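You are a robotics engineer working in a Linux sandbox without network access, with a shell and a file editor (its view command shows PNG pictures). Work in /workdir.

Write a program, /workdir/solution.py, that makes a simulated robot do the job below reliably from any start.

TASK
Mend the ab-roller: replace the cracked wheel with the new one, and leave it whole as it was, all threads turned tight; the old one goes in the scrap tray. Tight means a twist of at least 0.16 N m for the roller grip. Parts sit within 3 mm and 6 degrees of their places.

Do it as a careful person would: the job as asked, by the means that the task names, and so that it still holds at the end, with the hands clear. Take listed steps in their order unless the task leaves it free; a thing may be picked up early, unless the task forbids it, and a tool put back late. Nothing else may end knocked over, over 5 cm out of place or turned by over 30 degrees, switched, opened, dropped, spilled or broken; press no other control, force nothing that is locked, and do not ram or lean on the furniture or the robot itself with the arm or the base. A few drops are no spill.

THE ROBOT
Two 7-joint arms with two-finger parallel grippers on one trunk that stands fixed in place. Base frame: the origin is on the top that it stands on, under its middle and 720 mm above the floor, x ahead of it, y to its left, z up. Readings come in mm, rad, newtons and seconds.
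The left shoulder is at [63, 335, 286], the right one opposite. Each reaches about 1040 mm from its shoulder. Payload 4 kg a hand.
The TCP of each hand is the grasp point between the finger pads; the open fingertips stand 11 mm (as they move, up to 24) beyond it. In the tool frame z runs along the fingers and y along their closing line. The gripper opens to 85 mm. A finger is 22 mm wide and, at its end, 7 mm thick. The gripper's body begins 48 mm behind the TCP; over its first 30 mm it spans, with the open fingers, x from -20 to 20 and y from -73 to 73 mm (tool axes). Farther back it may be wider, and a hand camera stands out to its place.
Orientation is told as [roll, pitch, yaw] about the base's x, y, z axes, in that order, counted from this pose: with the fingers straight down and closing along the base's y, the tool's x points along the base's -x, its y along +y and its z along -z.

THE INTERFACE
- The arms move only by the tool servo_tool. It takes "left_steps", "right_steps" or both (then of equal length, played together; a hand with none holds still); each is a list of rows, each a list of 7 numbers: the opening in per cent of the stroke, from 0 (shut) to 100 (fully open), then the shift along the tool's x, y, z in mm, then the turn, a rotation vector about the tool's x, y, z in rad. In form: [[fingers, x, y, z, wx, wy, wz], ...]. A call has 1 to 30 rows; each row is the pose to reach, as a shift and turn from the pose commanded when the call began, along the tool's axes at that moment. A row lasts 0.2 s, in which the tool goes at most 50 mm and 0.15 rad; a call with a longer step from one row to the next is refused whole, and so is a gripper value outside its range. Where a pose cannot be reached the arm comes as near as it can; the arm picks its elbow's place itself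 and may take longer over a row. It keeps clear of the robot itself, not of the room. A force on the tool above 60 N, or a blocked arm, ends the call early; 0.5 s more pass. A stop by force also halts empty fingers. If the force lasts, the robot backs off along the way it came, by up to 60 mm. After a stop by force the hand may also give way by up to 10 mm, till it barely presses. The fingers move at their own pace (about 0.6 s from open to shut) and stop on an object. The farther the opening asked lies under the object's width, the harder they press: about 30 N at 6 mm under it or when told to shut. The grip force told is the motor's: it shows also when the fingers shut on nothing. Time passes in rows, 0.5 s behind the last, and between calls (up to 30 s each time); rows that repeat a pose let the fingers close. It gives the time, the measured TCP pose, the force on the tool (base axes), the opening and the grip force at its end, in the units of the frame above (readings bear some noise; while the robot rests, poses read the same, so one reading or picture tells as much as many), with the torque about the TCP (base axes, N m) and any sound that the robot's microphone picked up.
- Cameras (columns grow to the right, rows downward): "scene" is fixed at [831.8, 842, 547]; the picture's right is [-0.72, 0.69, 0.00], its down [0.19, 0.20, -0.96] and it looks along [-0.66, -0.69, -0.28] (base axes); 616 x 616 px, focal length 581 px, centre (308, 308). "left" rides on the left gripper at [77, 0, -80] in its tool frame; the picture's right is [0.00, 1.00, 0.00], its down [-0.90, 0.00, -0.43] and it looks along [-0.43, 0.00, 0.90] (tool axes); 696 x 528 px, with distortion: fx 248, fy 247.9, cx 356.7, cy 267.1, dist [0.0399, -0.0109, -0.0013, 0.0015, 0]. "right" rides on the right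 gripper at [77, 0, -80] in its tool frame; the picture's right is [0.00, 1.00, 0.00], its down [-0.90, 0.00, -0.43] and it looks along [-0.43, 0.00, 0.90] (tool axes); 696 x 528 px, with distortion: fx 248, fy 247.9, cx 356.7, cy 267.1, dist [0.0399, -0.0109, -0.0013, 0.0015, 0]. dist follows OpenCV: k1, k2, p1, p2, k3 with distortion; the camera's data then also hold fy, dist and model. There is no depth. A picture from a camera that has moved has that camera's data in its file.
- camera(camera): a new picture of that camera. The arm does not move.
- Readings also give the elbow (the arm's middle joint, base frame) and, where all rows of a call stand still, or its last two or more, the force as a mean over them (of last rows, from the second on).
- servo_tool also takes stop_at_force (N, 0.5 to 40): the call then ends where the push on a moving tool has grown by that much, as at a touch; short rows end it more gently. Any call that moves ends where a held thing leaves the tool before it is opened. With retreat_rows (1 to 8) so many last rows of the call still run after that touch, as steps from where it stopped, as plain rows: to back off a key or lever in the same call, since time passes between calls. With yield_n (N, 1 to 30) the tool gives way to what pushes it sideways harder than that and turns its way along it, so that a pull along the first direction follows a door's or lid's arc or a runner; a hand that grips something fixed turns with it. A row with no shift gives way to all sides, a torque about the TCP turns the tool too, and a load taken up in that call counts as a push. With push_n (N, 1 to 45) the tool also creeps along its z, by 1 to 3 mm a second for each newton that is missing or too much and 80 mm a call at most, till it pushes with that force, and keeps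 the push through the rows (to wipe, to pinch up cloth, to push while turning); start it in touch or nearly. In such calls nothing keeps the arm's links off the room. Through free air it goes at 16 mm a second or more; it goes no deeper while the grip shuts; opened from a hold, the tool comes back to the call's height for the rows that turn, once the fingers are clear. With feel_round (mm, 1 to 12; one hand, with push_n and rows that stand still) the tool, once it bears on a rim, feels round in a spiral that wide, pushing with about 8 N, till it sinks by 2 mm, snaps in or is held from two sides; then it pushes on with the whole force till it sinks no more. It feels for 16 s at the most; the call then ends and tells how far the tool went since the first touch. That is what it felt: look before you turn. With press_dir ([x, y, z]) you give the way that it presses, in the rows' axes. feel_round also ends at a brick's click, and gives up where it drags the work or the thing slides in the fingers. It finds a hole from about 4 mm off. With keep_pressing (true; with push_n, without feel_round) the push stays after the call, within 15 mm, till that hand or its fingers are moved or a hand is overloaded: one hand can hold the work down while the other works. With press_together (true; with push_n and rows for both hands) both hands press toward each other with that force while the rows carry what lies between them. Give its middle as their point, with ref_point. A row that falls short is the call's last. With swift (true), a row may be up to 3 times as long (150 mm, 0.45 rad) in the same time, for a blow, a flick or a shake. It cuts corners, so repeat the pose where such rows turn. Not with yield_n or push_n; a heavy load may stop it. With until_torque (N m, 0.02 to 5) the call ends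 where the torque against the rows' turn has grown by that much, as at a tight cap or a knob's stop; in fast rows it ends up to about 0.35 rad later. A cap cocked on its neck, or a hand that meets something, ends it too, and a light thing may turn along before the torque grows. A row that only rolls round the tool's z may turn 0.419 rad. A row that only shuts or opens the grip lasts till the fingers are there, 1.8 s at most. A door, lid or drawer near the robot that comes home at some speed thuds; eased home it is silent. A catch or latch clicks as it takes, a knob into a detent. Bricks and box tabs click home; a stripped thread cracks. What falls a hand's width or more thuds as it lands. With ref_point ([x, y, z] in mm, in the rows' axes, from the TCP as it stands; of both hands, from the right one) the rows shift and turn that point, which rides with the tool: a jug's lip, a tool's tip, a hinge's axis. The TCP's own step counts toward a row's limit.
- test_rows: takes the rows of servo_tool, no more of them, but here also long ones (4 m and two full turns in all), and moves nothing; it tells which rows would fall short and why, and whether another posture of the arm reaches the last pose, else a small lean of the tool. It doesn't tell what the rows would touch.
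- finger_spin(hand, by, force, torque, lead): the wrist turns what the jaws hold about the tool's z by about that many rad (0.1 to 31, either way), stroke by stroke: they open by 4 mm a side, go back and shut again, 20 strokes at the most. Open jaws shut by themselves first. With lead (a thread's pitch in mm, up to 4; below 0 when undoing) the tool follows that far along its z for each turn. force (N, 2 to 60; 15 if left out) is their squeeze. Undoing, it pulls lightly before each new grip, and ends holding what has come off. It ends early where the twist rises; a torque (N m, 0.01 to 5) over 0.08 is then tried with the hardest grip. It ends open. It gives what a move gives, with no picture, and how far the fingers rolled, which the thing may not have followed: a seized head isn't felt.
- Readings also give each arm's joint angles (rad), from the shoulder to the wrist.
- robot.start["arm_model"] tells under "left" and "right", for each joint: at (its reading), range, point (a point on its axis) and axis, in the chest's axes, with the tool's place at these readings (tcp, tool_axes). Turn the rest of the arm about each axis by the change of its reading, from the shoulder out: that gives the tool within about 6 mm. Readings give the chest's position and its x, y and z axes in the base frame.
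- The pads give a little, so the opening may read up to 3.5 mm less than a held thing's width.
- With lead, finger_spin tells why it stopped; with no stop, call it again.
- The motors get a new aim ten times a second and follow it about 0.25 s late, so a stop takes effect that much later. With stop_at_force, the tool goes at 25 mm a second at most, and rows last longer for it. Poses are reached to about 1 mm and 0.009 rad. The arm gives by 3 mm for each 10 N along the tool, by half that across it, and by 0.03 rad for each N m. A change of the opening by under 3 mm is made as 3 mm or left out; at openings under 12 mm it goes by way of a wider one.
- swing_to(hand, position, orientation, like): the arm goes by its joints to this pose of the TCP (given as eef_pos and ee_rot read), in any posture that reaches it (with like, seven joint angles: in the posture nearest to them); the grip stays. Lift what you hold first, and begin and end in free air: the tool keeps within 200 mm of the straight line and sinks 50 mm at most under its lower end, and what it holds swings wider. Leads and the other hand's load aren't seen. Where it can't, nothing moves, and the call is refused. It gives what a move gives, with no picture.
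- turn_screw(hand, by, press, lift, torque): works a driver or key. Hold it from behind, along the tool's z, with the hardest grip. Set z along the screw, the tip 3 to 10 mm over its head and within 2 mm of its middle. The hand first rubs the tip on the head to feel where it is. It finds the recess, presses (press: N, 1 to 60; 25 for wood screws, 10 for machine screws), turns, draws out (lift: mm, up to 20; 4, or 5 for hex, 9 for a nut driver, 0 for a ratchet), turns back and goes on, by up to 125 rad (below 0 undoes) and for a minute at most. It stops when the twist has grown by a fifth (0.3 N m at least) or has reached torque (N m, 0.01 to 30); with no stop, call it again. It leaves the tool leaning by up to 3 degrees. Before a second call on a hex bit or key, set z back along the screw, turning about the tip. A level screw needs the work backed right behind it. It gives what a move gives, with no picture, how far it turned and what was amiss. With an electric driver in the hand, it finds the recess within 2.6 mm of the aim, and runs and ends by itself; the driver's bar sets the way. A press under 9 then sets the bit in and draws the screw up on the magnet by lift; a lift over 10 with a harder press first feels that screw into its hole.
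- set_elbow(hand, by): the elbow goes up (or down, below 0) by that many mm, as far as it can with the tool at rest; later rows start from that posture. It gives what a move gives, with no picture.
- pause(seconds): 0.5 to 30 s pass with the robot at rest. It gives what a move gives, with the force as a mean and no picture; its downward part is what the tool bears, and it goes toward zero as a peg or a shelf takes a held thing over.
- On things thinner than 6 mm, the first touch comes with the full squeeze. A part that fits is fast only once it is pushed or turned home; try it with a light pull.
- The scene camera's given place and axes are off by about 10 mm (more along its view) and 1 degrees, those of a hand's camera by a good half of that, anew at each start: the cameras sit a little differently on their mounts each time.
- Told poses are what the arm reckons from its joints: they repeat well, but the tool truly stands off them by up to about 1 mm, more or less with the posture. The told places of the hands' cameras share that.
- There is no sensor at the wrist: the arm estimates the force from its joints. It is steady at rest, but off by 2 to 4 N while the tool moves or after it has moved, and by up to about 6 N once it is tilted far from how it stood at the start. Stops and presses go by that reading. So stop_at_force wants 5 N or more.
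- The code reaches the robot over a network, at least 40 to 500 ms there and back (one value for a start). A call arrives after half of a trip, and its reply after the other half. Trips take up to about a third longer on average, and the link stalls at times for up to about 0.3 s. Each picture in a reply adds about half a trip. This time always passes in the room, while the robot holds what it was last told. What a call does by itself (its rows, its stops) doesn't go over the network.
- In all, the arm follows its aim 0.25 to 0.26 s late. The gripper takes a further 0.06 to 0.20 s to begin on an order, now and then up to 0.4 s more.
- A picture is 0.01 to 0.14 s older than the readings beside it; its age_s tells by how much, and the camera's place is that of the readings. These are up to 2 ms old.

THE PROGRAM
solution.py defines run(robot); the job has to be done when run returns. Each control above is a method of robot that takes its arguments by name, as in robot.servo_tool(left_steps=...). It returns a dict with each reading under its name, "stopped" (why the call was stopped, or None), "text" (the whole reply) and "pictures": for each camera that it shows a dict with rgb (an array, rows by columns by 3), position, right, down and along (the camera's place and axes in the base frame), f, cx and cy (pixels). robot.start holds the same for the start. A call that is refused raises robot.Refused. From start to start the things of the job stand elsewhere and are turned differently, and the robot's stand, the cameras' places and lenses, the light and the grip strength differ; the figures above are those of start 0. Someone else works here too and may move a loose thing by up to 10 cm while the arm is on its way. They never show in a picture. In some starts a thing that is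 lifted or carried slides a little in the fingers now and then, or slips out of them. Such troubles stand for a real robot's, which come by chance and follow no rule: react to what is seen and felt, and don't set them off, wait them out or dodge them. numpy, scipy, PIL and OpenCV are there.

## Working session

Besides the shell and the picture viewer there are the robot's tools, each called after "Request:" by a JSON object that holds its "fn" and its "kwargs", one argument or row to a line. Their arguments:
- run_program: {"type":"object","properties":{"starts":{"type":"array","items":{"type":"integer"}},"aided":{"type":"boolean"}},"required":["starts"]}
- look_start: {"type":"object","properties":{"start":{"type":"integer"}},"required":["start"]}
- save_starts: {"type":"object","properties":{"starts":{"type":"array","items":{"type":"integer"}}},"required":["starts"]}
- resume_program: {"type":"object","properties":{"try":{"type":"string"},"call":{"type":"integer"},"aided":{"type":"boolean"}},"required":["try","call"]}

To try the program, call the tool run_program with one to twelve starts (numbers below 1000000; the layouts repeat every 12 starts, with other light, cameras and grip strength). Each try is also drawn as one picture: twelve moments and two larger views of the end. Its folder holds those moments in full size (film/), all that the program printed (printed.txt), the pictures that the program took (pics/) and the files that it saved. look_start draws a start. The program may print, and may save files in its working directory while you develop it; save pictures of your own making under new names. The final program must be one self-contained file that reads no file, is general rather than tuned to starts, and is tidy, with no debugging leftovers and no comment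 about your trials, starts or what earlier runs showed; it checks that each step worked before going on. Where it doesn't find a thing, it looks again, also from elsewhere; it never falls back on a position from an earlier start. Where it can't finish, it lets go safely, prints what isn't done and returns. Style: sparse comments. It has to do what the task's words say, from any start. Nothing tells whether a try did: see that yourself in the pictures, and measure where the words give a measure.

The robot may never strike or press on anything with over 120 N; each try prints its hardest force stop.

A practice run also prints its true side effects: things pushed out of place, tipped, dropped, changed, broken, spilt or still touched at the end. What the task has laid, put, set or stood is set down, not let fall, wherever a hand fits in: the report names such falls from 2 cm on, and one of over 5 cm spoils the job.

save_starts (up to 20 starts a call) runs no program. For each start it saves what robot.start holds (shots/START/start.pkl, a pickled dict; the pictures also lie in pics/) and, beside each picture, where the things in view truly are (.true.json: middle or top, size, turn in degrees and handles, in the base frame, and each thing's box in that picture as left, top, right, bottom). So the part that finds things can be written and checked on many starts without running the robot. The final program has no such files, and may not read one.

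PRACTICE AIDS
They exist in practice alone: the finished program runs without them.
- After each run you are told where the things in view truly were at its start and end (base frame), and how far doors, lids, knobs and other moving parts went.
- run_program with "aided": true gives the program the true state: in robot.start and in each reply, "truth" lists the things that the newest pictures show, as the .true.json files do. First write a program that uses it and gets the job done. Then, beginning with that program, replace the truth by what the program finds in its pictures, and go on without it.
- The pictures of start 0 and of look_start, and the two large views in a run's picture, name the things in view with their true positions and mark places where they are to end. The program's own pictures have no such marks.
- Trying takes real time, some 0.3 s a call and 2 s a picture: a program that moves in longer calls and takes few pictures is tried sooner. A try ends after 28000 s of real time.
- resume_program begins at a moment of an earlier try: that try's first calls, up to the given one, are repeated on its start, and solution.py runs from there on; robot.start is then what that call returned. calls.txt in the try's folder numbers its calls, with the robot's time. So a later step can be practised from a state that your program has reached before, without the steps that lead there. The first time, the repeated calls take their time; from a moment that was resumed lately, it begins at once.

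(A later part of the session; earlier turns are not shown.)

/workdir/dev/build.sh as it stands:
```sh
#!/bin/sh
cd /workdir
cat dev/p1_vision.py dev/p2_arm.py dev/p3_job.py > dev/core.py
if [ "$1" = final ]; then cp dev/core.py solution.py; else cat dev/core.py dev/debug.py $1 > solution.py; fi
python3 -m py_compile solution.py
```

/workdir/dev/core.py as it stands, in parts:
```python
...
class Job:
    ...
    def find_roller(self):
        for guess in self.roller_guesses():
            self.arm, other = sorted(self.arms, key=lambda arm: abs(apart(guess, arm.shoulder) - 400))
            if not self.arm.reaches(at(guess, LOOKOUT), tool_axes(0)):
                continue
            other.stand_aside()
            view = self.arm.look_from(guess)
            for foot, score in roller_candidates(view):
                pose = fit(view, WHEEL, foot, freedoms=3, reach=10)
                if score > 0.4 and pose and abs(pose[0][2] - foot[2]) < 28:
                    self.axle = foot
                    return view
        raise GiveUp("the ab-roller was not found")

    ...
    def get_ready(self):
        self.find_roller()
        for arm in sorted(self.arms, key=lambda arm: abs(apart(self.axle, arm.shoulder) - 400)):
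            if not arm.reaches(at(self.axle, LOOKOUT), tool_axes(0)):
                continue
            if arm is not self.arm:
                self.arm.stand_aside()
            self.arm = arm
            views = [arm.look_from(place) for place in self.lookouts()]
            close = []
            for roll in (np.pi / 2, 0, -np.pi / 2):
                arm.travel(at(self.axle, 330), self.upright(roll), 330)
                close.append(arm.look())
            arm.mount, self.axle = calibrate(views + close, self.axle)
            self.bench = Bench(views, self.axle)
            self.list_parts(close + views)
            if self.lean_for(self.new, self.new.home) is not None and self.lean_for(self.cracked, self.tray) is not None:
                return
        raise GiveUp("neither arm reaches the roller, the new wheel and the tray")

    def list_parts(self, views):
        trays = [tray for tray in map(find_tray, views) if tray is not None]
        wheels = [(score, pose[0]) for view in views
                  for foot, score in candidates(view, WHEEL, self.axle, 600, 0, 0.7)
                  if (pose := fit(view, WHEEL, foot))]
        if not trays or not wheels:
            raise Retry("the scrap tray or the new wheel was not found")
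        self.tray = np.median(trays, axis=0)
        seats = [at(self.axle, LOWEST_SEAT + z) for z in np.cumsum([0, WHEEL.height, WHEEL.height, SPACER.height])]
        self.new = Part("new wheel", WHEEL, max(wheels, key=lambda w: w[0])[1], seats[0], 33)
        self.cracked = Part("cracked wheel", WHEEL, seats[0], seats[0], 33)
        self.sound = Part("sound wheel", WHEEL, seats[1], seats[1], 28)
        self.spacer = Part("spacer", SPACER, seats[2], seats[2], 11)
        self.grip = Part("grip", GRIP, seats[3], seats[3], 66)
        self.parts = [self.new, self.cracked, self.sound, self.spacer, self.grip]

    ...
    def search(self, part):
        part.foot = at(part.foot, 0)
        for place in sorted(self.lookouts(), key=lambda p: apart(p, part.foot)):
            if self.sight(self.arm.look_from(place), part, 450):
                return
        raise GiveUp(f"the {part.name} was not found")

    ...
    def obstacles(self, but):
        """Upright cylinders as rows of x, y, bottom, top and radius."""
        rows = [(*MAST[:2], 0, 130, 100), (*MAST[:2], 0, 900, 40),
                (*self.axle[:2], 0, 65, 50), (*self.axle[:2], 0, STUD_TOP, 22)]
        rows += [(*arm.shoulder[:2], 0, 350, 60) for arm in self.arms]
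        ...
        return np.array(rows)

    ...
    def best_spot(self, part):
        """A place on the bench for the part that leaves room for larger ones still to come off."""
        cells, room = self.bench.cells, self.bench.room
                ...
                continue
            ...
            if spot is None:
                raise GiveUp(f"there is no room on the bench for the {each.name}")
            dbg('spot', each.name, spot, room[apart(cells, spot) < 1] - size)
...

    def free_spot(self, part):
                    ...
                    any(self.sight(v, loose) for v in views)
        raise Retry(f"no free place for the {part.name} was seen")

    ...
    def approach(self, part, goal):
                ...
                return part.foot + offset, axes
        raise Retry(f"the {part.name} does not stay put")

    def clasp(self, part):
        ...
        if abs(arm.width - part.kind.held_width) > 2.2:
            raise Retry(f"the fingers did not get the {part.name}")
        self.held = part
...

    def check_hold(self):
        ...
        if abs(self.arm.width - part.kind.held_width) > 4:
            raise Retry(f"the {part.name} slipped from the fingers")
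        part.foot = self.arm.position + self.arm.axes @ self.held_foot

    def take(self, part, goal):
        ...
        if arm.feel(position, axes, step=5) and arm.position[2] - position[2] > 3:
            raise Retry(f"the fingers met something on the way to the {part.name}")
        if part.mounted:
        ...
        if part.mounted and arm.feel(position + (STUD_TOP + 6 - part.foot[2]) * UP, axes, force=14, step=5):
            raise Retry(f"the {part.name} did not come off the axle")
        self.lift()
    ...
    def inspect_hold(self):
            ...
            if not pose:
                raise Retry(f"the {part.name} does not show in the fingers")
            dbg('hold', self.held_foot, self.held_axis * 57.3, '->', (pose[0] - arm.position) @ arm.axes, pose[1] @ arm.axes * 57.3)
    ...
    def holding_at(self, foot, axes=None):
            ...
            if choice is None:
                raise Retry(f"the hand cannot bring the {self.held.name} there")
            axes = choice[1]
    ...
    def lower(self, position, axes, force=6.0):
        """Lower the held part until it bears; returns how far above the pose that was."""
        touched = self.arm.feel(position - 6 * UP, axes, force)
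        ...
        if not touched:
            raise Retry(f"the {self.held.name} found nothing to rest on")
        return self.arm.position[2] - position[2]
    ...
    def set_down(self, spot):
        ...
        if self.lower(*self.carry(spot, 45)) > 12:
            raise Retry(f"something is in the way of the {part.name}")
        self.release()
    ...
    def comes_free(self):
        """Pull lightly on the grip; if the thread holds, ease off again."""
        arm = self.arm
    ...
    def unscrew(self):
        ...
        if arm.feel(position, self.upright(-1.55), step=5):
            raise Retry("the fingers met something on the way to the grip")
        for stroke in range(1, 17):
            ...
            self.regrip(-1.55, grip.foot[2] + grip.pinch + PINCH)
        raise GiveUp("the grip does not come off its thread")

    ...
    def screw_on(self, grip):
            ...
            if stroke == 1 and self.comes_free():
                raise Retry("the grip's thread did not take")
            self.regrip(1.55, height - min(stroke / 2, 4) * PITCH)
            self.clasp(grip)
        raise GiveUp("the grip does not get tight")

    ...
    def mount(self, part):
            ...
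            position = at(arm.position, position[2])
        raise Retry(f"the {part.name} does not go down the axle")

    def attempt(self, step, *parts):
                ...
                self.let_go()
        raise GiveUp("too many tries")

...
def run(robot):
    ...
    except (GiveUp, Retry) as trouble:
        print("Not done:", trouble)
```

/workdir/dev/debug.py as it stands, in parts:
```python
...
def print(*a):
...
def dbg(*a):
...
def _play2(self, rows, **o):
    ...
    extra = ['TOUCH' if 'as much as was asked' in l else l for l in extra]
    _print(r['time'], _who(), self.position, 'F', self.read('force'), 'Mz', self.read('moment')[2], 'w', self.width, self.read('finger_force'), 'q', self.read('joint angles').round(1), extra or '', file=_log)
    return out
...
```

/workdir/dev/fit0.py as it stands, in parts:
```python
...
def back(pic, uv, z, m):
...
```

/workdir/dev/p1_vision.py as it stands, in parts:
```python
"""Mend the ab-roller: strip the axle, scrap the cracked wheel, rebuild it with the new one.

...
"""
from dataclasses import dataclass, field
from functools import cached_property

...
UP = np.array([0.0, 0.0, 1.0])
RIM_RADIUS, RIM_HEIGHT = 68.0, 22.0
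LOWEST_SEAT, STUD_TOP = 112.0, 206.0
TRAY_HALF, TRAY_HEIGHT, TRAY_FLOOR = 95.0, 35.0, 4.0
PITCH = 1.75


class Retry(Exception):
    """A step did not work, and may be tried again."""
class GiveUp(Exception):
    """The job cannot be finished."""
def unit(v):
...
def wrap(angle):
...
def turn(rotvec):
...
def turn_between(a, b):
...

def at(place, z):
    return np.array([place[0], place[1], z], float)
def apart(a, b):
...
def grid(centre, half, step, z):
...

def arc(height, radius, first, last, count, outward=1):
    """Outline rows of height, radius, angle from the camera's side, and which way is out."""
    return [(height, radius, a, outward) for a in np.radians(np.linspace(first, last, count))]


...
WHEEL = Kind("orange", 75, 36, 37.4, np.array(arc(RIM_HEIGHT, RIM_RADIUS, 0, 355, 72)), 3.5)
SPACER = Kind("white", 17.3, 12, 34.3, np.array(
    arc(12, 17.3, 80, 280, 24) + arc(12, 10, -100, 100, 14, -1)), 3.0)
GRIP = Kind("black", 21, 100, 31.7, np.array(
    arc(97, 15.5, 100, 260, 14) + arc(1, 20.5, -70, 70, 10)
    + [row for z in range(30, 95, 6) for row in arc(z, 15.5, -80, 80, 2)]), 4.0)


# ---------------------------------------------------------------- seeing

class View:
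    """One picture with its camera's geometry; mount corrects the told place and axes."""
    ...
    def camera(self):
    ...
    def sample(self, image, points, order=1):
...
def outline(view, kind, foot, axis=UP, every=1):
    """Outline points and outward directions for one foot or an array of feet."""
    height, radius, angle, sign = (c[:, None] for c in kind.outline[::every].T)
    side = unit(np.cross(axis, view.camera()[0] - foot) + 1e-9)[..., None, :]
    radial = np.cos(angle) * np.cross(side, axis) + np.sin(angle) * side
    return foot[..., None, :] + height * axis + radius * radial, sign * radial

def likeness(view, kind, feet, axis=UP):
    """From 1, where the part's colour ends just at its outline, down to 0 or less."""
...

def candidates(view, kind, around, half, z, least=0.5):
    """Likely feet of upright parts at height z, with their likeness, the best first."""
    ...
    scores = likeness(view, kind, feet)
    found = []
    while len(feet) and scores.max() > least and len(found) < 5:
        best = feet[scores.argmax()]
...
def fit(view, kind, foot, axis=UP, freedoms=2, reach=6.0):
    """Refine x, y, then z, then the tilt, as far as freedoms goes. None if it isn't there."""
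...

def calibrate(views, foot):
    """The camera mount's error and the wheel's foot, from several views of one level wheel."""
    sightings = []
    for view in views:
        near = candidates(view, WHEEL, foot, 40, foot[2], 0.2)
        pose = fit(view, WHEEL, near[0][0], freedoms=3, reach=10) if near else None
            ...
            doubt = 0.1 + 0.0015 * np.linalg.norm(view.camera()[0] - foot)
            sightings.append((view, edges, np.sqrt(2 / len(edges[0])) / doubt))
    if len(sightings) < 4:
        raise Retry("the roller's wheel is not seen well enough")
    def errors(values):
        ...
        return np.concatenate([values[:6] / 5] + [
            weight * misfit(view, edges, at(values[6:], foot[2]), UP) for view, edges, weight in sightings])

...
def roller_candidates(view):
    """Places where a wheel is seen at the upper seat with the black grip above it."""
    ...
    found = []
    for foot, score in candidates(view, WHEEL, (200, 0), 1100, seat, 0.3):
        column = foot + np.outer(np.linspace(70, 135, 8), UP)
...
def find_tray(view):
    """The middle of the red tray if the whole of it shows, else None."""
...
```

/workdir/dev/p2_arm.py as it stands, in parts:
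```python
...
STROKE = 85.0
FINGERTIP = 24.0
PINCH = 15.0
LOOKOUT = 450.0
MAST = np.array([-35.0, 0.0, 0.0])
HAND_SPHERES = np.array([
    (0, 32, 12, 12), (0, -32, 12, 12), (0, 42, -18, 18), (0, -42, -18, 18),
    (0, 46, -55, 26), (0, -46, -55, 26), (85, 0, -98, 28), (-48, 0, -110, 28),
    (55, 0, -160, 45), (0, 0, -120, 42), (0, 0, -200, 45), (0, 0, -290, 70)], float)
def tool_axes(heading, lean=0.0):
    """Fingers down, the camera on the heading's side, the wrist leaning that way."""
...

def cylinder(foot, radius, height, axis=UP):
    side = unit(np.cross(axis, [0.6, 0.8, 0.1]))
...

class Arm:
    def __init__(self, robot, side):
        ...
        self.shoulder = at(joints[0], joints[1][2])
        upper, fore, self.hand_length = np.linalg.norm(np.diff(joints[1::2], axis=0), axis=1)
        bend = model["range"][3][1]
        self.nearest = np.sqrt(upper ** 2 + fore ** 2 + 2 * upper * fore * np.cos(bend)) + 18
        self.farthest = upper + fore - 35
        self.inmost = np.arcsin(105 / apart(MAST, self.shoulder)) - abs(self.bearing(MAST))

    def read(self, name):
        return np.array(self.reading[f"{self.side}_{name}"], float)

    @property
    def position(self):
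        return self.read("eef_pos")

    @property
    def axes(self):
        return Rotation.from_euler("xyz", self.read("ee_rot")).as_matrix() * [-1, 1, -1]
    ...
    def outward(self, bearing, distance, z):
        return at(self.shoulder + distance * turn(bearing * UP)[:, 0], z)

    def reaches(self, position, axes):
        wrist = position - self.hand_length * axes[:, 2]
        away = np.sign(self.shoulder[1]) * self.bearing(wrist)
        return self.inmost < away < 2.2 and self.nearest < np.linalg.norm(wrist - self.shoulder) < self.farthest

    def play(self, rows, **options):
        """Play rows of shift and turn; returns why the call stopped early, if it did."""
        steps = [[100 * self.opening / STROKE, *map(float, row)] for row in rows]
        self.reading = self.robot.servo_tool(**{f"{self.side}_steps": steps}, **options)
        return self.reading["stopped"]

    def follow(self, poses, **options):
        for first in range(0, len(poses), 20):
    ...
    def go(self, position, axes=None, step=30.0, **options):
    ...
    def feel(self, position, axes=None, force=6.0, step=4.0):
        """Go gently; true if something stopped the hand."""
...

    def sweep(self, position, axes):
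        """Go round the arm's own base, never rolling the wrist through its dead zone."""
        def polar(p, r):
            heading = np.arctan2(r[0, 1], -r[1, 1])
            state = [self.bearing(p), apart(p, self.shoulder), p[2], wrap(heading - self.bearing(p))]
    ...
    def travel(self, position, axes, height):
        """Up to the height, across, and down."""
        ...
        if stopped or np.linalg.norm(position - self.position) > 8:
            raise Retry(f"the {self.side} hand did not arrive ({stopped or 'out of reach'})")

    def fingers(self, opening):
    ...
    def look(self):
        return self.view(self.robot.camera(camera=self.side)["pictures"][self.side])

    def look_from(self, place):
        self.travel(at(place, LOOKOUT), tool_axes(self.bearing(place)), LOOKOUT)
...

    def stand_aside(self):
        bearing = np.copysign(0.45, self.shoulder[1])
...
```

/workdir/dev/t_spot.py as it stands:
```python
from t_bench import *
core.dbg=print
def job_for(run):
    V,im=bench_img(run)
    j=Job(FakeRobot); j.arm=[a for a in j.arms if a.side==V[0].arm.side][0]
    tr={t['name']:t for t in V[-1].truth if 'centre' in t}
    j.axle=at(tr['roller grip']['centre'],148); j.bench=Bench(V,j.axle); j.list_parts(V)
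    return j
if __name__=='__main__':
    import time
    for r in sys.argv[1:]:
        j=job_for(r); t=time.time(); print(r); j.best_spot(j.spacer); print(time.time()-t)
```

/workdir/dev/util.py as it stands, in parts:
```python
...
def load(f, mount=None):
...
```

```bash
cd /workdir && cp -r dev dev_v1 && python3 - <<'E'
s=open('dev/p1_vision.py').read()
def rep(a,b,cnt=1):
    global s
    assert s.count(a)>=1,a
    s=s.replace(a,b)
rep('''def at(place, z):''','''def tipping(a, b):
    """The shortest turn that takes the direction a to b."""
    normal = np.cross(a, b) + 1e-12
    return turn(unit(normal) * np.arctan2(np.linalg.norm(normal), a @ b))


def direction(heading, tilt=np.pi / 2):
    return np.array([np.cos(heading) * np.sin(tilt), np.sin(heading) * np.sin(tilt), np.cos(tilt)])


def at(place, z):''')
rep('''def arc(height, radius, first, last, count, outward=1):
    """Outline rows of height, radius, angle from the camera's side, and which way is out."""
    return [(height, radius, a, outward) for a in np.radians(np.linspace(first, last, count))]
''','''def arc(height, radius, first, last, count, outward=(1, 0)):
    """Outline rows: height, radius, angle from the camera's side, the way out (radial, axial)."""
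    return [(height, radius, a, *outward) for a in np.radians(np.linspace(first, last, count))]
''')
rep('''for row in arc(z, 15.5, -80, 80, 2)]), 4.0)
''','''for row in arc(z, 15.5, -80, 80, 2)]), 4.0)
LYING_GRIP = replace(GRIP, outline=np.array(
    [row for z in range(14, 95, 8) for row in arc(z, 15.5, -90, 90, 2)]
    + arc(100, 12, -90, 90, 2, (0.4, 1.5)) * 3 + arc(0, 17, -90, 90, 2, (1, -1)) * 3))
''')
rep('''    height, radius, angle, sign = (c[:, None] for c in kind.outline[::every].T)''','''    height, radius, angle, sideways, endways = (c[:, None] for c in kind.outline[::every].T)''')
rep('''radius * radial, sign * radial''','''radius * radial, sideways * radial + endways * axis''')
old=s[s.index("def candidates("):s.index("    found = []\n    while len(feet)")]
rep(old,'''def candidates(view, kind, feet, least=0.5, axis=UP):
    """Those of the feet at which the part is likely to be, with their likeness, the best first."""
    feet = feet.reshape(-1, 3)
    points, out = outline(view, kind, feet, axis, every=len(kind.outline) // 4)
    inner = view.sample(getattr(view, kind.colour), points - kind.band * out, 0)
    feet = feet[inner.mean(-1) > 0.45]
    scores = likeness(view, kind, feet, axis)
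''')
rep("candidates(view, WHEEL, foot, 40, foot[2], 0.2)","candidates(view, WHEEL, grid(foot, 40, FINE, foot[2]), 0.2)")
rep("candidates(view, WHEEL, (200, 0), 1100, seat, 0.3)","candidates(view, WHEEL, grid((200, 0), 1100, FINE, seat), 0.3)")
rep("PITCH = 1.75\n","PITCH = 1.75\nFINE = 2.5\n")
rep('''def calibrate(views, foot):''','''def upright_parts(view, kind, feet):
    for foot, _ in candidates(view, kind, feet, 0.55):
        if pose := fit(view, kind, foot):
            yield pose


def tilted_wheels(view, feet):
    for tilt, count in ((0.0, 1), (0.3, 6), (0.6, 10)):
        raised = feet[::3] + WHEEL.radius * np.sin(tilt) * UP
        for heading in np.arange(count) * 2 * np.pi / count:
            axis = direction(heading, tilt)
            for foot, _ in candidates(view, WHEEL, raised, 0.25, axis):
                pose = fit(view, WHEEL, foot, axis, freedoms=5, reach=14)
                if pose and likeness(view, WHEEL, *pose) > 0.6:
                    if pose[0][2] - WHEEL.radius * apart(pose[1], UP) > -12:
                        yield pose


def lying_grips(view, feet):
    def scored(middles, headings):
        axes = [direction(heading) for heading in headings]
        found = [(score, foot + 50 * axis, heading) for heading, axis in zip(headings, axes)
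                 for foot, score in candidates(view, LYING_GRIP, middles - 50 * axis, 0.4, axis)]
        return sorted(found, key=lambda f: -f[0])

    def flange(pose):
        foot, axis = pose
        side = unit(np.cross(axis, view.camera()[0] - foot))
        points = foot + np.arange(-5, 9)[:, None, None] * axis + np.outer([-18.5, 18.5], side)
        return view.sample(view.black, points).mean()

    middles = feet + 18 * UP
    middles = middles[view.sample(view.black, middles, 0) > 0]
    for _, middle, heading in scored(middles, np.radians(np.arange(0, 180, 12)))[:8]:
        near = scored(grid(middle, 8, 1, middle[2]), heading + np.radians(np.arange(-8, 9, 2)))
        if near and near[0][0] > 0.55:
            _, middle, heading = near[0]
            axes = (direction(heading + half_turn, np.pi / 2 + 0.05) for half_turn in (0, np.pi))
            yield max(((middle - 50 * axis, axis) for axis in axes), key=flange)


def sightings(view, kind, feet):
    """Poses of parts of that kind that rest on any of these points, upright ones first."""
    yield from upright_parts(view, kind, feet)
    if kind is WHEEL:
        yield from tilted_wheels(view, feet)
    if kind is GRIP:
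        yield from lying_grips(view, feet)


def calibrate(views, foot):''')
rep("    sightings = []\n","    traces = []\n")
rep("sightings.append((view","traces.append((view")
rep("len(sightings) < 4","len(traces) < 4")
rep("weight in sightings]","weight in traces]")
rep("import dataclass, field","import dataclass, field, replace")
open('dev/p1_vision.py','w').write(s)

s=open('dev/p2_arm.py').read()
rep(s[s.index("def cylinder("):s.index("class Arm")],"")
rep('''        upper, fore, self.hand_length = np.linalg.norm(np.diff(joints[1::2], axis=0), axis=1)
''','''        self.lengths = upper, fore, _ = np.linalg.norm(np.diff(joints[1::2], axis=0), axis=1)
''')
rep('''        self.inmost = np.arcsin(105 / apart(MAST, self.shoulder)) - abs(self.bearing(MAST))
''','''        inmost = np.arcsin(105 / apart(MAST, self.shoulder)) - abs(self.bearing(MAST))
        self.bearings = np.sort(np.sign(self.shoulder[1]) * np.array([inmost, 2.3]))
''')
rep(s[s.index("    def reaches("):s.index("    def play(")],'''    def reaches(self, position, axes):
        """Whether the arm gets there with its elbow up, clear of the mast and of its joints' ends."""
        upper, fore, hand = self.lengths
        wrist = position - hand * axes[:, 2]
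        bearing, span = self.bearing(wrist), np.linalg.norm(wrist - self.shoulder)
        if not (self.bearings[0] < bearing < self.bearings[1] and self.nearest < span < self.farthest):
            return False
        tilt = np.arccos((wrist[2] - self.shoulder[2]) / span)
        tilt += np.arccos((fore ** 2 + span ** 2 - upper ** 2) / (2 * fore * span))
        return direction(bearing, tilt) @ axes[:, 2] > np.cos(1.9)

''')
rep("distance * turn(bearing * UP)[:, 0]","distance * direction(bearing)")
rep(s[s.index("    def look_from("):s.index("    def stand_aside(")],'''    def look_from(self, place, height=LOOKOUT):
        bearing = np.clip(self.bearing(place), *self.bearings)
        distance = np.clip(apart(place, self.shoulder), 190, 480)
        self.travel(self.outward(bearing, distance, height), tool_axes(bearing), height)
        return self.look()

''')
open('dev/p2_arm.py','w').write(s)
E
cat > dev/p3_job.py <<'E'


# ---------------------------------------------------------------- the job

LEANS = np.array([0, 0.1, 0.2, 0.28, 0.36, 0.44, 0.6, 0.8, 1.0, 1.2])
ROLLS = np.radians([0, 30, -30, 60, -60, 90, -90, 120, -120])
HOVER = 55.0
HALF_TURN = 3.1
TIGHT = 0.25


@dataclass(eq=False)
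class Part:
    name: str
    kind: Kind
    foot: np.ndarray
    home: np.ndarray
    pinch: float
    axis: np.ndarray = field(default_factory=UP.copy)
    failed_grasps: list = field(default_factory=list)

    @property
    def middle(self):
        return self.foot + self.kind.height / 2 * self.axis

    @property
    def mounted(self):
        return apart(self.foot, self.home) < 6 and self.axis[2] > 0.99 and self.foot[2] < STUD_TOP + 4

    @property
    def standing(self):
        return self.foot[2] < 3 and self.axis[2] > 0.998


class Bench:
    """How far each point of the bench is from what lies on it (room) and from its edges (inland)."""
    STEP = 5.0

    def __init__(self, views, axle):
        self.cells = grid(axle, 700, self.STEP, 0)
        bare = np.zeros(self.cells.shape[:2], bool)
        taken = bare.copy()
        for view in views:
            seen = (view.sample(view.clear, self.cells) > 0.99) & (apart(self.cells, view.camera()[0]) < 700)
            for radius, top in ((95, 195), (40, 305)):
                seen &= ~self.behind(view, axle, radius, top)
            plain = view.sample(view.bare, self.cells) > 0.5
            bare |= seen & plain
            taken |= seen & ~plain
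        patches, _ = ndimage.label(ndimage.binary_opening(bare & ~taken, iterations=3))
        free = np.isin(patches, patches[(apart(self.cells, axle) < 330) & (patches > 0)]).astype(np.uint8)
        if not free.any():
            raise Retry("no free part of the bench was seen")
        top = cv2.fillConvexPoly(free.copy(), cv2.convexHull(cv2.findNonZero(free)), 1)
        self.room, self.inland = (self.STEP * ndimage.distance_transform_edt(m) for m in (free, top))

    def behind(self, view, axle, radius, top):
        origin = view.camera()[0]
        shares = np.linspace(0, top / origin[2], 16)[:, None, None, None]
        return apart(self.cells + shares * (origin - self.cells), axle).min(0) < radius

    def room_at(self, points):
        index = (points[:, :2] - self.cells[0, 0, :2]) / self.STEP
        return ndimage.map_coordinates(self.room, index.T, order=1)


class Job:
    def __init__(self, robot):
        self.robot = robot
        self.arms = [Arm(robot, "left"), Arm(robot, "right")]
        self.arm = self.arms[0]
        self.axle = self.tray = self.bench = None
        self.parts = []
        self.new = self.cracked = self.sound = self.spacer = self.grip = None
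        self.held = self.held_foot = self.held_axis = None
        self.lean = 0.0
        self.askew = False

    # ------------------------------------------------------------ finding things

    def roller_guesses(self):
        pictures = self.robot.start["pictures"]
        views = [View(pictures["scene"])] + [arm.view(pictures[arm.side]) for arm in self.arms]
        found = [c for view in views for c in roller_candidates(view)]
        yield from (foot for foot, _ in sorted(found, key=lambda c: -c[1])[:3])
        for arm, other in (self.arms, self.arms[::-1]):
            other.stand_aside()
            for bearing in (-1.1, 0.0, 1.1):
                view = arm.look_from(arm.outward(bearing, 320, 0))
                yield from (foot for foot, score in roller_candidates(view) if score > 0.5)

    def find_roller(self):
        for guess in self.roller_guesses():
            self.arm, other = sorted(self.arms, key=lambda arm: abs(apart(guess, arm.shoulder) - 400))
            other.stand_aside()
            view = self.arm.look_from(guess)
            for foot, score in roller_candidates(view):
                pose = fit(view, WHEEL, foot, freedoms=3, reach=10)
                if score > 0.4 and pose and abs(pose[0][2] - foot[2]) < 28:
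                    return foot
        raise GiveUp("the ab-roller was not found")

    def lookouts(self):
        bearings = self.arm.bearing(self.axle) + np.array([-1.2, -0.6, 0.6, 1.2])
        places = [self.arm.outward(b, 310, LOOKOUT) for b in bearings if abs(b) < 1.8]
        return [p for p in places if self.arm.reaches(p, tool_axes(0))] + [self.axle]

    def get_ready(self):
        self.axle = self.find_roller()
        for arm in sorted(self.arms, key=lambda arm: abs(apart(self.axle, arm.shoulder) - 400)):
            if not arm.reaches(at(self.axle, 350), tool_axes(0)):
                continue
            if arm is not self.arm:
                self.arm.stand_aside()
            self.arm = arm
            views = [arm.look_from(place) for place in self.lookouts()]
            close = []
            for roll in (np.pi / 2, 0, -np.pi / 2):
                arm.travel(at(self.axle, 330), self.upright(roll), 330)
                close.append(arm.look())
            arm.mount, self.axle = calibrate(views + close, self.axle)
            self.bench = Bench(views, self.axle)
            self.list_parts(close + views)
            if self.plan_grasp(self.new, self.new.home) and self.plan_grasp(self.cracked, self.tray):
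                return
        raise GiveUp("neither arm reaches the roller, the new wheel and the tray")

    def list_parts(self, views):
        trays = [tray for tray in map(find_tray, views) if tray is not None]
        wheels = [(score, pose[0]) for view in views
                  for foot, score in candidates(view, WHEEL, grid(self.axle, 600, FINE, 0), 0.7)
                  if (pose := fit(view, WHEEL, foot))]
        if not trays or not wheels:
            raise Retry("the scrap tray or the new wheel was not found")
        self.tray = np.median(trays, axis=0)
        seats = [at(self.axle, LOWEST_SEAT + z) for z in np.cumsum([0, WHEEL.height, WHEEL.height, SPACER.height])]
        self.new = Part("new wheel", WHEEL, max(wheels, key=lambda w: w[0])[1], seats[0], 33)
        self.cracked = Part("cracked wheel", WHEEL, seats[0], seats[0], 33)
        self.sound = Part("sound wheel", WHEEL, seats[1], seats[1], 28)
        self.spacer = Part("spacer", SPACER, seats[2], seats[2], 11)
        self.grip = Part("grip", GRIP, seats[3], seats[3], 66)
        self.parts = [self.new, self.cracked, self.sound, self.spacer, self.grip]

    def resting_points(self, part, half):
        """Where the part may stand: on the bench, in the tray, on a wheel or on the axle."""
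        feet = grid(part.middle, half, FINE, 0).reshape(-1, 3)
        feet[apart(feet, self.tray) < TRAY_HALF, 2] = TRAY_FLOOR
        layers = [feet[apart(feet, self.axle) > 40]]
        if part.kind is not WHEEL:
            layers += [feet[apart(feet, p.foot) < RIM_RADIUS] * [1, 1, 0] + (p.foot[2] + 18) * UP
                       for p in self.parts if p.kind is WHEEL]
        return np.vstack([part.home + np.outer(np.arange(0, STUD_TOP - part.home[2], 4), UP)] + layers)

    def poses_of(self, part, view, half):
        others = [p.middle for p in self.parts if p is not part and p.kind is part.kind]
        for foot, axis in sightings(view, part.kind, self.resting_points(part, half)):
            if all(np.linalg.norm(foot + part.kind.height / 2 * axis - other) > 28 for other in others):
                yield foot, axis

    def sight(self, part, view, half=130):
        """Update the part's pose from the view; false if it doesn't show near the last one."""
        pose = next(self.poses_of(part, view, half), None)
        dbg('sight', part.name, pose)
        if pose:
            part.foot, part.axis = pose
        return pose is not None

    def search(self, part):
        last = part.middle
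        for place in [last] + sorted(self.lookouts(), key=lambda p: apart(p, last)):
            view = self.arm.look_from(place)
            part.foot = at(place, 0)
            for part.foot, part.axis in islice(self.poses_of(part, view, 450), 3):
                if self.sight(part, self.arm.look_from(part.middle, self.safe_height()), 60):
                    return
        raise GiveUp(f"the {part.name} was not found")

    def locate_tray(self):
        for place in [self.tray] + sorted(self.lookouts(), key=lambda p: apart(p, self.tray)):
            tray = find_tray(self.arm.look_from(place))
            dbg('tray', tray)
            if tray is not None:
                self.tray = tray
                return
        if self.held is None:
            raise Retry("the scrap tray was not found")

    # ------------------------------------------------------------ planning

    def upright(self, roll=0.0):
        return tool_axes(self.arm.bearing(self.axle) + roll)

    def obstacles(self, but):
        """Upright cylinders as rows of x, y, bottom, top and radius."""
        rows = [(*MAST[:2], 0, 130, 100), (*MAST[:2], 0, 900, 40),
                (*self.axle[:2], 0, 65, 50), (*self.axle[:2], 0, STUD_TOP, 22)]
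        rows += [(*arm.shoulder[:2], 0, 350, 60) for arm in self.arms]
        rows += [(*p.foot, p.foot[2] + p.kind.height, p.kind.radius) for p in self.parts
                 if p is not but and not (but is self.new and p.mounted)]
        return np.array(rows)

    def safe_height(self):
        tops = [p.foot[2] + p.kind.height for p in self.parts if p is not self.held]
        below = FINGERTIP if self.held is None else max(FINGERTIP, np.linalg.norm(self.held_foot))
        return max(tops + [STUD_TOP]) + below + 35

    def hand_for(self, part, foot, lean, axis=UP):
        """The cost and the axes of the roomiest way to hold the part in that pose, or None."""
        arm, solids = self.arm, self.obstacles(part)
        solids = solids[apart(solids, foot) > 10]
        bearing = arm.bearing(foot)
        rolls = ROLLS if axis[2] > 0.5 else wrap(np.arctan2(axis[1], axis[0]) - bearing + np.array([0, np.pi]))
        options = []
        for roll in rolls[abs(rolls) < 2.7]:
            axes = tipping(UP, axis) @ tool_axes(bearing + roll, lean)
            position = foot + part.pinch * axis - PINCH * axes[:, 2]
            if not arm.reaches(position, axes) or not arm.reaches(at(position, 300), axes):
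                continue
            centres, radii = position + HAND_SPHERES[:, :3] @ axes.T, HAND_SPHERES[:, 3]
            across = apart(centres[:, None], solids) - solids[:, 4]
            above = np.maximum(solids[:, 2] - centres[:, 2:], centres[:, 2:] - solids[:, 3])
            gaps = np.hypot(across.clip(0), above.clip(0)).min(1) - radii
            gaps[4:] = np.minimum(gaps, centres[:, 2] - radii)[4:]
            if gaps[2:].min() < -5:
                continue
            unknown = (radii - self.bench.room_at(centres)).clip(0) * (foot[2] < 50)
            unknown *= np.where(centres[:, 0] < arm.shoulder[0], 2.0, 0.3 * (part.kind is not WHEEL))
            cost = 4 * max(0, 25 - gaps.min()) + unknown.max() + 4 * abs(roll) + 60 * np.arccos(-axes[2, 2]) ** 1.5
            cost += sum(150 * (axes[:, 1] @ closing) ** 8 for closing in part.failed_grasps)
            options.append((cost, axes))
        return min(options, key=lambda o: o[0], default=None)

    def plan_grasp(self, part, goal):
        """The hand's lean and axes that suit both where the part is and where it goes, or None."""
        options = []
        leans = LEANS[(LEANS < 0.7) | (part.axis[2] < 0.5)]
        for lean in np.unique([leans, -leans]):
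            here = self.hand_for(part, part.foot, lean, part.axis)
            there = (60 * abs(lean) ** 1.5,) if goal is None else self.hand_for(part, goal, lean)
            if here and there:
                options.append((here[0] + there[0] + 40 * abs(lean), lean, here[1]))
        return min(options, key=lambda o: o[0])[1:] if options else None

    def best_spot(self, part):
        """A place on the bench for the part that leaves room for larger ones still to come off."""
        cells, solids = self.bench.cells, self.obstacles(part)
        gaps = apart(cells[..., None, :], solids) - solids[:, 4]
        headroom = np.minimum(gaps[..., solids[:, 3] > 60].min(-1), apart(cells, self.axle) - WHEEL.radius)
        room = np.min([self.bench.room, gaps.min(-1) - 5, headroom - 15], axis=0)
        distance = apart(cells, self.arm.shoulder)
        awkward = 0.4 * np.maximum(310 - distance, distance - 560).clip(0) + 0.05 * apart(cells, self.axle)
        awkward -= 0.15 * np.minimum(self.bench.inland, 200)
        waiting = [p for p in (self.sound, self.grip) if p.mounted and self.cracked.mounted]
        for each in waiting + [part]:
            size = max(each.kind.radius, 40)
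            score = np.minimum(np.minimum(room, headroom - 40) - size, 50) + 2 * np.minimum(room - size, 12) - awkward
            order = np.argsort(-np.where(room >= size, score, -np.inf), axis=None)[:(room >= size).sum()]
            spots = cells.reshape(-1, 3)[order[::1 + len(order) // 500]]
            leans = {0.0, self.lean if each is self.held else 0.0}
            spot = next((s for s in spots if all(self.hand_for(each, s, lean) for lean in leans)), None)
            if spot is None:
                raise GiveUp(f"there is no room on the bench for the {each.name}")
            dbg('spot', each.name, spot, room[apart(cells, spot) < 1] - size)
            if each is part:
                break
            room = np.minimum(room, apart(cells, spot) - each.kind.radius - 15)
        return spot

    def check_room(self, part):
        """Make sure that the part's place on the bench is still free."""
        for _ in range(3):
            spot = self.best_spot(part)
            view = self.arm.look_from(spot)
            cells = grid(spot, 90, 5, 0)
            if view.sample(view.bare, cells[apart(cells, spot) < max(part.kind.radius, 40)]).mean() > 0.96:
                return
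            views = [self.arm.look_from(place) for place in self.lookouts()] + [view]
            self.bench = Bench(views, self.axle)
            for loose in self.parts:
                if loose.standing:
                    any(self.sight(loose, v) for v in views)
        raise Retry(f"no free place for the {part.name} was seen")

    # ------------------------------------------------------------ handling

    def back_off(self):
        self.arm.go(self.arm.position - HOVER * self.arm.axes[:, 2])

    def reach_round(self, part, goal):
        """Bring the open fingers round the part; false if it turns out to be elsewhere."""
        def position():
            return part.foot + (part.pinch + 8 * abs(self.lean)) * part.axis - PINCH * axes[:, 2]

        def stays():
            before = part.foot
            if part.mounted or self.sight(part, arm.look()):
                return np.linalg.norm(part.foot - before) < 7
            self.back_off()
            self.search(part)
            return False

        arm, plan = self.arm, self.plan_grasp(part, goal)
        if plan is None:
            raise GiveUp(f"the hand cannot get at the {part.name}")
        self.lean, axes = plan
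        dbg('plan', part.name, self.lean, axes[:, 0], axes[:, 2])
        arm.opening = part.kind.held_width + 20
        arm.travel(position() - HOVER * axes[:, 2], axes, self.safe_height())
        if not stays():
            return False
        blocked = arm.feel(position(), axes, step=5) and np.linalg.norm(arm.position - position()) > 3.5
        if not stays():
            if arm.position[2] < STUD_TOP:
                self.back_off()
            return False
        if blocked:
            part.failed_grasps.append(axes[:, 1])
            raise Retry(f"the fingers met something on the way to the {part.name}")
        return True

    def clasp(self, part):
        arm = self.arm
        arm.fingers(0)
        if abs(arm.width - part.kind.held_width) > 2.2:
            part.failed_grasps.append(arm.axes[:, 1])
            raise Retry(f"the fingers did not get the {part.name}")
        part.failed_grasps.clear()
        self.held = part
        self.held_foot = (part.foot - arm.position) @ arm.axes * [1, 0, 1]
        self.held_axis = unit(part.axis @ arm.axes * [1, 0, 1])

    def holds(self):
        return self.held is not None and abs(self.arm.width - self.held.kind.held_width) < 4

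    def check_hold(self):
        arm, part = self.arm, self.held
        part.foot, part.axis = arm.position + arm.axes @ self.held_foot, arm.axes @ self.held_axis
        if not self.holds():
            raise Retry(f"the {part.name} slipped from the fingers")

    def take(self, part, goal=None):
        if self.held is None and part is self.grip and part.mounted:
            self.unscrew()
        elif self.held is None:
            if not any(self.reach_round(part, goal) for _ in range(6)):
                raise Retry(f"the {part.name} does not stay put")
            if part.mounted:
                self.refine_home(part)
            self.askew = self.lean != 0 or not (part.standing or part.mounted)
            self.clasp(part)
        self.lift()

    def refine_home(self, part):
        """Measure the seat from close by, just as the part will be seen when it comes back."""
        wheel = self.sound if part is self.spacer else part
        pose = fit(self.arm.look(), WHEEL, wheel.home, freedoms=3)
        dbg('home', part.name, pose, self.axle)
        if pose and np.linalg.norm(pose[0] - wheel.home) < 3:
            part.foot = part.home = pose[0] + (part.home[2] - wheel.home[2]) * UP
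            self.new.home = self.cracked.home

    def lift(self):
        arm, part = self.arm, self.held
        self.check_hold()
        size = part.kind.radius if part.axis[2] > 0.5 else part.kind.height / 2
        overhang = WHEEL.radius + size + 10 - apart(part.middle, self.axle)
        if part.mounted:
            if arm.feel(arm.position + (STUD_TOP + 8 - part.foot[2]) * UP, force=14, step=5):
                self.release()
                raise Retry(f"the {part.name} did not come off the axle")
        elif overhang > 0 and part.foot[2] < LOWEST_SEAT and any(p.mounted for p in self.parts):
            arm.go(arm.position + 5 * UP)
            arm.feel(arm.position + overhang * unit(at(part.middle - self.axle, 0)), force=10)
        arm.go(at(arm.position, self.safe_height()))
        self.check_hold()

    def inspect_hold(self):
        """Measure how the part sits in the fingers, since it may have slid."""
        arm, part = self.arm, self.held
        self.check_hold()
        view = arm.look()
        slides = np.arange(-8.0, part.kind.height - part.pinch + 18)
        scores = likeness(view, part.kind, part.foot - np.outer(slides, UP), part.axis)
        slide = slides[scores > scores.max() - 0.05].mean()
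        pose = part.foot - slide * (slide > 2) * UP, part.axis
        if part.kind is WHEEL:
            pose = fit(view, WHEEL, *pose, freedoms=5, reach=12)
        if not pose:
            raise Retry(f"the {part.name} does not show in the fingers")
        dbg('hold', part.name, round(slide, 1), round(scores.max(), 2), self.held_foot, (pose[0] - arm.position) @ arm.axes - self.held_foot, (pose[1] @ arm.axes - self.held_axis) * 57.3)
        self.held_foot, self.held_axis = (pose[0] - arm.position) @ arm.axes, pose[1] @ arm.axes

    def carry(self, foot, clearance, axes=None):
        """Bring the held part over that place; returns the tool's pose that stands it there."""
        def pose():
            level = tipping(axes @ self.held_axis, UP) @ axes
            return foot - level @ self.held_foot, level

        if axes is None:
            choice = self.hand_for(self.held, foot, self.lean)
            if choice is None:
                raise Retry(f"the hand cannot bring the {self.held.name} there")
            axes = choice[1]
        self.arm.travel(pose()[0] + clearance * UP, pose()[1], self.safe_height())
        self.inspect_hold()
        self.arm.go(pose()[0] + (clearance - 10) * UP, pose()[1])
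        return pose()

    def lower(self, position, axes, force=6.0):
        """Lower the held part until it bears; returns how far above the pose that was."""
        touched = self.arm.feel(position - 10 * UP, axes, force)
        self.check_hold()
        if not touched:
            raise Retry(f"the {self.held.name} found nothing to rest on")
        return self.arm.position[2] - position[2]

    def release(self):
        self.check_hold()
        self.arm.fingers(self.held.kind.held_width + 20)
        self.held = None
        self.back_off()

    def set_down(self, spot):
        part = self.held
        if self.lower(*self.carry(spot, HOVER)) > 10:
            raise Retry(f"something is in the way of the {part.name}")
        self.release()
        if not self.sight(part, self.arm.look()):
            self.search(part)

    def recover(self):
        """Get the hand clear; if it has lost what it held, find that again."""
        arm, part = self.arm, self.held
        if self.holds():
            return
        self.held = None
        arm.fingers(min(STROKE, max(arm.width + 5, 55)))
        if arm.position[2] < STUD_TOP + GRIP.height:
            self.back_off()
        if part is not None:
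            part.foot = at(arm.position, 0)
            self.search(part)

    # ------------------------------------------------------------ the thread

    def comes_free(self):
        """Pull lightly on the grip; if the thread holds, ease off again."""
        arm = self.arm
        height = arm.position[2]
        arm.play([[0, 0, -3.5, 0, 0, 0]] * 3)
        if arm.position[2] - height > 1.8:
            return True
        arm.play([[0, 0, 3.5, 0, 0, 0]])
        return False

    def open_grip(self):
        """Open the fingers round the grip; returns the twist that they had on it."""
        before = self.arm.read("moment")[2]
        self.arm.fingers(GRIP.held_width + 12)
        self.held = None
        return before - self.arm.read("moment")[2]

    def clasp_grip(self, roll):
        """Take hold of the mounted grip with the wrist wound up by that roll."""
        arm, grip, axes = self.arm, self.grip, self.upright(roll)
        position = at(grip.home, grip.foot[2] + grip.pinch + PINCH)
        if apart(arm.position, position) < 5 and arm.position[2] < position[2] + 40:
            arm.roll(wrap(arm.heading - arm.bearing(self.axle)) - roll)
            arm.go(position, axes)
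        else:
            arm.opening = GRIP.held_width + 20
            arm.travel(position + HOVER * UP, axes, self.safe_height())
            if arm.feel(position, axes, step=5):
                raise Retry("the fingers met something on the way to the grip")
        self.lean, self.askew = 0.0, False
        self.clasp(grip)

    def unscrew(self):
        grip = self.grip
        for _ in range(16):
            self.clasp_grip(-HALF_TURN / 2)
            self.arm.roll(-HALF_TURN, -0.7 * PITCH)
            if self.comes_free():
                return
            self.open_grip()
            grip.foot = at(grip.home, min(grip.foot[2] + PITCH / 2, grip.home[2] + TURNS * PITCH))
        raise GiveUp("the grip does not come off its thread")

    def start_thread(self):
        arm, grip = self.arm, self.grip
        start = grip.home + TURNS * PITCH * UP
        if self.lower(*self.carry(start, 35, self.upright(HALF_TURN / 2))) > 1.6:
            arm.feel_in()
        arm.play([[0, 0, 1.5, 0, 0, 0]])
        arm.roll(HALF_TURN, PITCH / 2, step=0.2)
        self.check_hold()
        if self.comes_free():
            raise Retry("the grip's thread did not take")
        self.open_grip()
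        grip.foot = start - PITCH / 2 * UP

    def tighten(self):
        """Turn the grip on until it has borne the twist twice running."""
        arm, grip = self.arm, self.grip
        twists = [0.0]
        for _ in range(24):
            self.clasp_grip(HALF_TURN / 2)
            if arm.read("finger_force") > 32:
                arm.fingers(arm.width - 5.5)  # the pads then slip before the thread is overloaded
            before = arm.axes
            arm.roll(HALF_TURN - 0.4, PITCH / 2, step=0.3, until_torque=0.4)
            arm.roll(0.4, step=0.15)
            sunk = PITCH * np.linalg.norm(turn_between(before, arm.axes)) / (2 * np.pi)
            grip.foot = at(grip.home, max(grip.foot[2] - sunk, grip.home[2]))
            twists.append(self.open_grip())
            dbg('twist', round(twists[-1], 2), grip.foot)
            if min(twists[-2:]) > TIGHT:
                return
        raise GiveUp("the grip does not get tight")

    # ------------------------------------------------------------ the steps

    def put_aside(self, part):
        if self.held is None:
            if part.standing:
                return
            self.check_room(part)
        self.take(part)
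        self.set_down(self.best_spot(part))
        if not part.standing:
            raise Retry(f"the {part.name} does not stand on the bench")

    def scrap(self, part):
        def in_tray():
            self.locate_tray()
            return self.held is None and apart(part.foot, self.tray) < 28 and part.axis[2] > 0.99

        if in_tray():
            return
        self.take(part, self.tray)
        self.set_down(self.tray)
        if not in_tray():
            raise Retry(f"the {part.name} does not lie in the tray")

    def fetch(self, part):
        """Take the part; a small one that had to be taken askew is stood up and taken anew."""
        for _ in range(3):
            self.take(part, part.home if part.kind is WHEEL else None)
            if part.kind is WHEEL or not self.askew:
                return
            self.set_down(self.best_spot(part))
        raise Retry(f"the {part.name} cannot be taken squarely")

    def seated(self, part):
        view = self.arm.look_from(self.axle, self.safe_height())
        pose = fit(view, part.kind, part.home, freedoms=5 if part.kind is WHEEL else 2)
        dbg('seated', part.name, pose and (pose[0] - part.home, pose[1] * 57.3))
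        return bool(pose) and np.linalg.norm(pose[0] - part.home) < 3.5 and pose[1][2] > 0.997

    def mount(self, part):
        arm = self.arm
        if self.held is None and part.mounted and self.seated(part):
            return
        self.fetch(part)
        position, axes = self.carry(part.home, STUD_TOP - part.home[2] + 35)
        for _ in range(3):
            if self.lower(position, axes, 7) < 3.5:
                break
            arm.feel_in()
            position = at(arm.position, position[2])
        if arm.position[2] - position[2] > 10:
            raise Retry(f"the {part.name} does not go down the axle")
        self.release()
        part.foot, part.axis = part.home, UP
        if not self.seated(part):
            self.search(part)
            raise Retry(f"the {part.name} does not sit in its place")

    def screw_on(self, grip):
        if self.held or not grip.mounted:
            self.fetch(grip)
            self.start_thread()
        self.tighten()
        if grip.foot[2] > grip.home[2] + PITCH:
            self.unscrew()
            raise Retry("the grip went tight too early")
        self.back_off()

    def attempt(self, step, *parts):
        for tries in range(6):
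            try:
                if tries:
                    self.recover()
                return step(*parts)
            except (Retry, self.robot.Refused) as trouble:
                print("Trouble:", trouble)
        raise GiveUp("too many tries")

    def mend(self):
        self.attempt(self.get_ready)
        dbg('ready', self.arm.side, self.axle, self.arm.mount, self.tray, self.new.foot)
        for part in (self.grip, self.spacer, self.sound):
            self.attempt(self.put_aside, part)
        self.attempt(self.scrap, self.cracked)
        for part in (self.new, self.sound, self.spacer):
            self.attempt(self.mount, part)
        self.attempt(self.screw_on, self.grip)
        self.arm.look_from(self.axle)


def run(robot):
    job = Job(robot)
    try:
        job.mend()
        print("Done.")
    except GiveUp as trouble:
        print("Not done:", trouble)
E
python3 - <<'E'
s=open('/workdir/dev/p2_arm.py').read()
s=s.replace('''    @property
    def width(self):''','''    @property
    def heading(self):
        return heading_of(self.axes)

    @property
    def width(self):''')
s=s.replace('''class Arm:''','''def heading_of(axes):
    return np.arctan2(axes[0, 1], -axes[1, 1])


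class Arm:''')
s=s.replace("heading = np.arctan2(r[0, 1], -r[1, 1])","heading = heading_of(r)")
s=s.replace('''    def sweep(self''','''    def feel_in(self):
        """Push down lightly and feel round for the hole."""
        self.play([np.zeros(6)] * 3, push_n=8, feel_round=5, press_dir=(-UP @ self.axes).tolist())

    def sweep(self''')
s=s.replace('''raise Retry(f"the {self.side} hand did not arrive ({stopped or 'out of reach'})")''','''raise Retry(f"the {self.side} hand did not arrive ({(stopped or 'out of reach').split(';')[0]})")''')
open('/workdir/dev/p2_arm.py','w').write(s)
s=open('/workdir/dev/p1_vision.py').read()
s=s.replace("PITCH = 1.75\n","PITCH, TURNS = 1.75, 4\n")
open('/workdir/dev/p1_vision.py','w').write(s)
s=open('/workdir/dev/debug.py').read()
s=s.replace("self.read('joint angles').round(1), extra or ''","self.read('joint angles').round(1), 'e', self.read('elbow').astype(int), extra or ''")
open('/workdir/dev/debug.py','w').write(s)
E
dev/build.sh; cd dev; python3 t_spot.py ../runs/015_start{0,4,9,6,11,3}; python3 - <<'E'
from t_spot import *
import time
j=job_for('../runs/015_start6')
for k in range(34,40):
    try: v=load(f'../runs/015_start6/v0{k}.pkl')
    except: break
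    j.grip.foot=np.array([203.,-629,0]); t=time.time()
    P=list(j.poses_of(j.grip,v,450)); print(k,[(f+50*a,a) for f,a in P][:2],len(P),round(time.time()-t,1))
E
```

```text
Traceback (most recent call last):
  File "/workdir/dev/t_spot.py", line 1, in <module>
    from t_bench import *
  File "/workdir/dev/t_bench.py", line 1, in <module>
    from util import *
  File "/workdir/dev/util.py", line 2, in <module>
    from core import *
  File "/workdir/dev/core.py", line 90, in <module>
    arc(12, 17.3, 80, 280, 24) + arc(12, 10, -100, 100, 14, -1)), 3.0)
                                 ~~~^^^^^^^^^^^^^^^^^^^^^^^^^^^
  File "/workdir/dev/core.py", line 75, in arc
    return [(height, radius, a, *outward) for a in np.radians(np.linspace(first, last, count))]
            ^^^^^^^^^^^^^^^^^^^^^^^^^^^^^
TypeError: Value after * must be an iterable, not int
Traceback (most recent call last):
  File "<stdin>", line 1, in <module>
  File "/workdir/dev/t_spot.py", line 1, in <module>
    from t_bench import *
  File "/workdir/dev/t_bench.py", line 1, in <module>
    from util import *
  File "/workdir/dev/util.py", line 2, in <module>
    from core import *
  File "/workdir/dev/core.py", line 90, in <module>
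    arc(12, 17.3, 80, 280, 24) + arc(12, 10, -100, 100, 14, -1)), 3.0)
                                 ~~~^^^^^^^^^^^^^^^^^^^^^^^^^^^
  File "/workdir/dev/core.py", line 75, in arc
    return [(height, radius, a, *outward) for a in np.radians(np.linspace(first, last, count))]
            ^^^^^^^^^^^^^^^^^^^^^^^^^^^^^
TypeError: Value after * must be an iterable, not int
```

```bash
cd /workdir && sed -i 's/arc(12, 10, -100, 100, 14, -1)/arc(12, 10, -100, 100, 14, (-1, 0))/; s/^from functools import cached_property/from functools import cached_property\nfrom itertools import islice/' dev/p1_vision.py && sed -i 's/python3 -m py_compile solution.py/python3 -m py_compile solution.py \&\& (cd dev; python3 -c "import core")/' dev/build.sh && dev/build.sh; cd dev; python3 t_spot.py ../runs/015_start{0,4,9,6,11,3} | paste - - - - - | sed 's/spot//g; s/  */ /g' | cut -c1-150; python3 - <<'E'
from t_spot import *
import time
j=job_for('../runs/015_start6')
for k in range(34,40):
    try: v=load(f'../runs/015_start6/v0{k}.pkl')
    except: break
    j.grip.foot=np.array([203.,-629,0]); t=time.time()
    P=list(j.poses_of(j.grip,v,450)); print(k,[(f+50*a,a) for f,a in P][:2],len(P),round(time.time()-t,1))
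E
```

```text
../runs/015_start0	 sound wheel [311. 445. 0.] [10.]	 grip [ 86. -175. 0.] [18.52]	 spacer [326. 30. 0.] [30.]	0.15703034400939941
../runs/015_start4	 sound wheel [ 145. -200. 0.] [5.]	 grip [325. 40. 0.] [30.18]	 spacer [325. -75. 0.] [30.]	0.14316844940185547
../runs/015_start9	 sound wheel [ 315. -140. 0.] [5.]	 grip [320. 50. 0.] [30.18]	 spacer [315. 445. 0.] [41.39]	0.13712143898010254
../runs/015_start6	 sound wheel [ 10. -715. 0.] [71.03]	 grip [ 190. -755. 0.] [51.79]	 spacer [ 305. -810. 0.] [50.]	0.040334463119506836
../runs/015_start11	 sound wheel [ 1. -705. 0.] [52.48]	 grip [ 351. -710. 0.] [48.6]	 spacer [ -94. -860. 0.] [51.8]	0.04034996032714844
../runs/015_start3	 sound wheel [ -55. -645. 0.] [57.]	 grip [ 280. -680. 0.] [53.01]	 spacer [ 300. -805. 0.] [50.59]	0.04085373878479004
34 [(array([ 309.5, -688. ,   18. ]), array([ 0.17,  0.98, -0.05])), (array([  92.5, -556.5,   18. ]), array([-1.  , -0.03, -0.05]))] 8 0.4
35 [(array([ 329.5, -689. ,   18. ]), array([ 0.1 ,  0.99, -0.05])), (array([ 191.5, -511. ,   18. ]), array([-0.59, -0.81, -0.05]))] 8 0.5
36 [(array([ 328.5, -690.5,   18. ]), array([-0.14, -0.99, -0.05])), (array([ 326., -718.,   18.]), array([-0.14, -0.99, -0.05]))] 8 1.7
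37 [(array([ 327., -684.,   18.]), array([ 0.07,  1.  , -0.05])), (array([ 408., -710.,   18.]), array([-0.1 ,  0.99, -0.05]))] 8 3.0
38 [(array([ 330.5, -690.5,   18. ]), array([ 0.1 ,  0.99, -0.05])), (array([ 163.5, -553. ,   18. ]), array([-0.47, -0.88, -0.05]))] 8 0.5
39 [(array([ 332., -686.,   18.]), array([ 0.1 ,  0.99, -0.05])), (array([ 423., -401.,   18.]), array([-0.  , -1.  , -0.05]))] 8 0.7/workdir/dev/core.py:757: RuntimeWarning: invalid value encountered in arccos
  cost = 4 * max(0, 25 - gaps.min()) + unknown.max() + 4 * abs(roll) + 60 * np.arccos(-axes[2, 2]) ** 1.5
```

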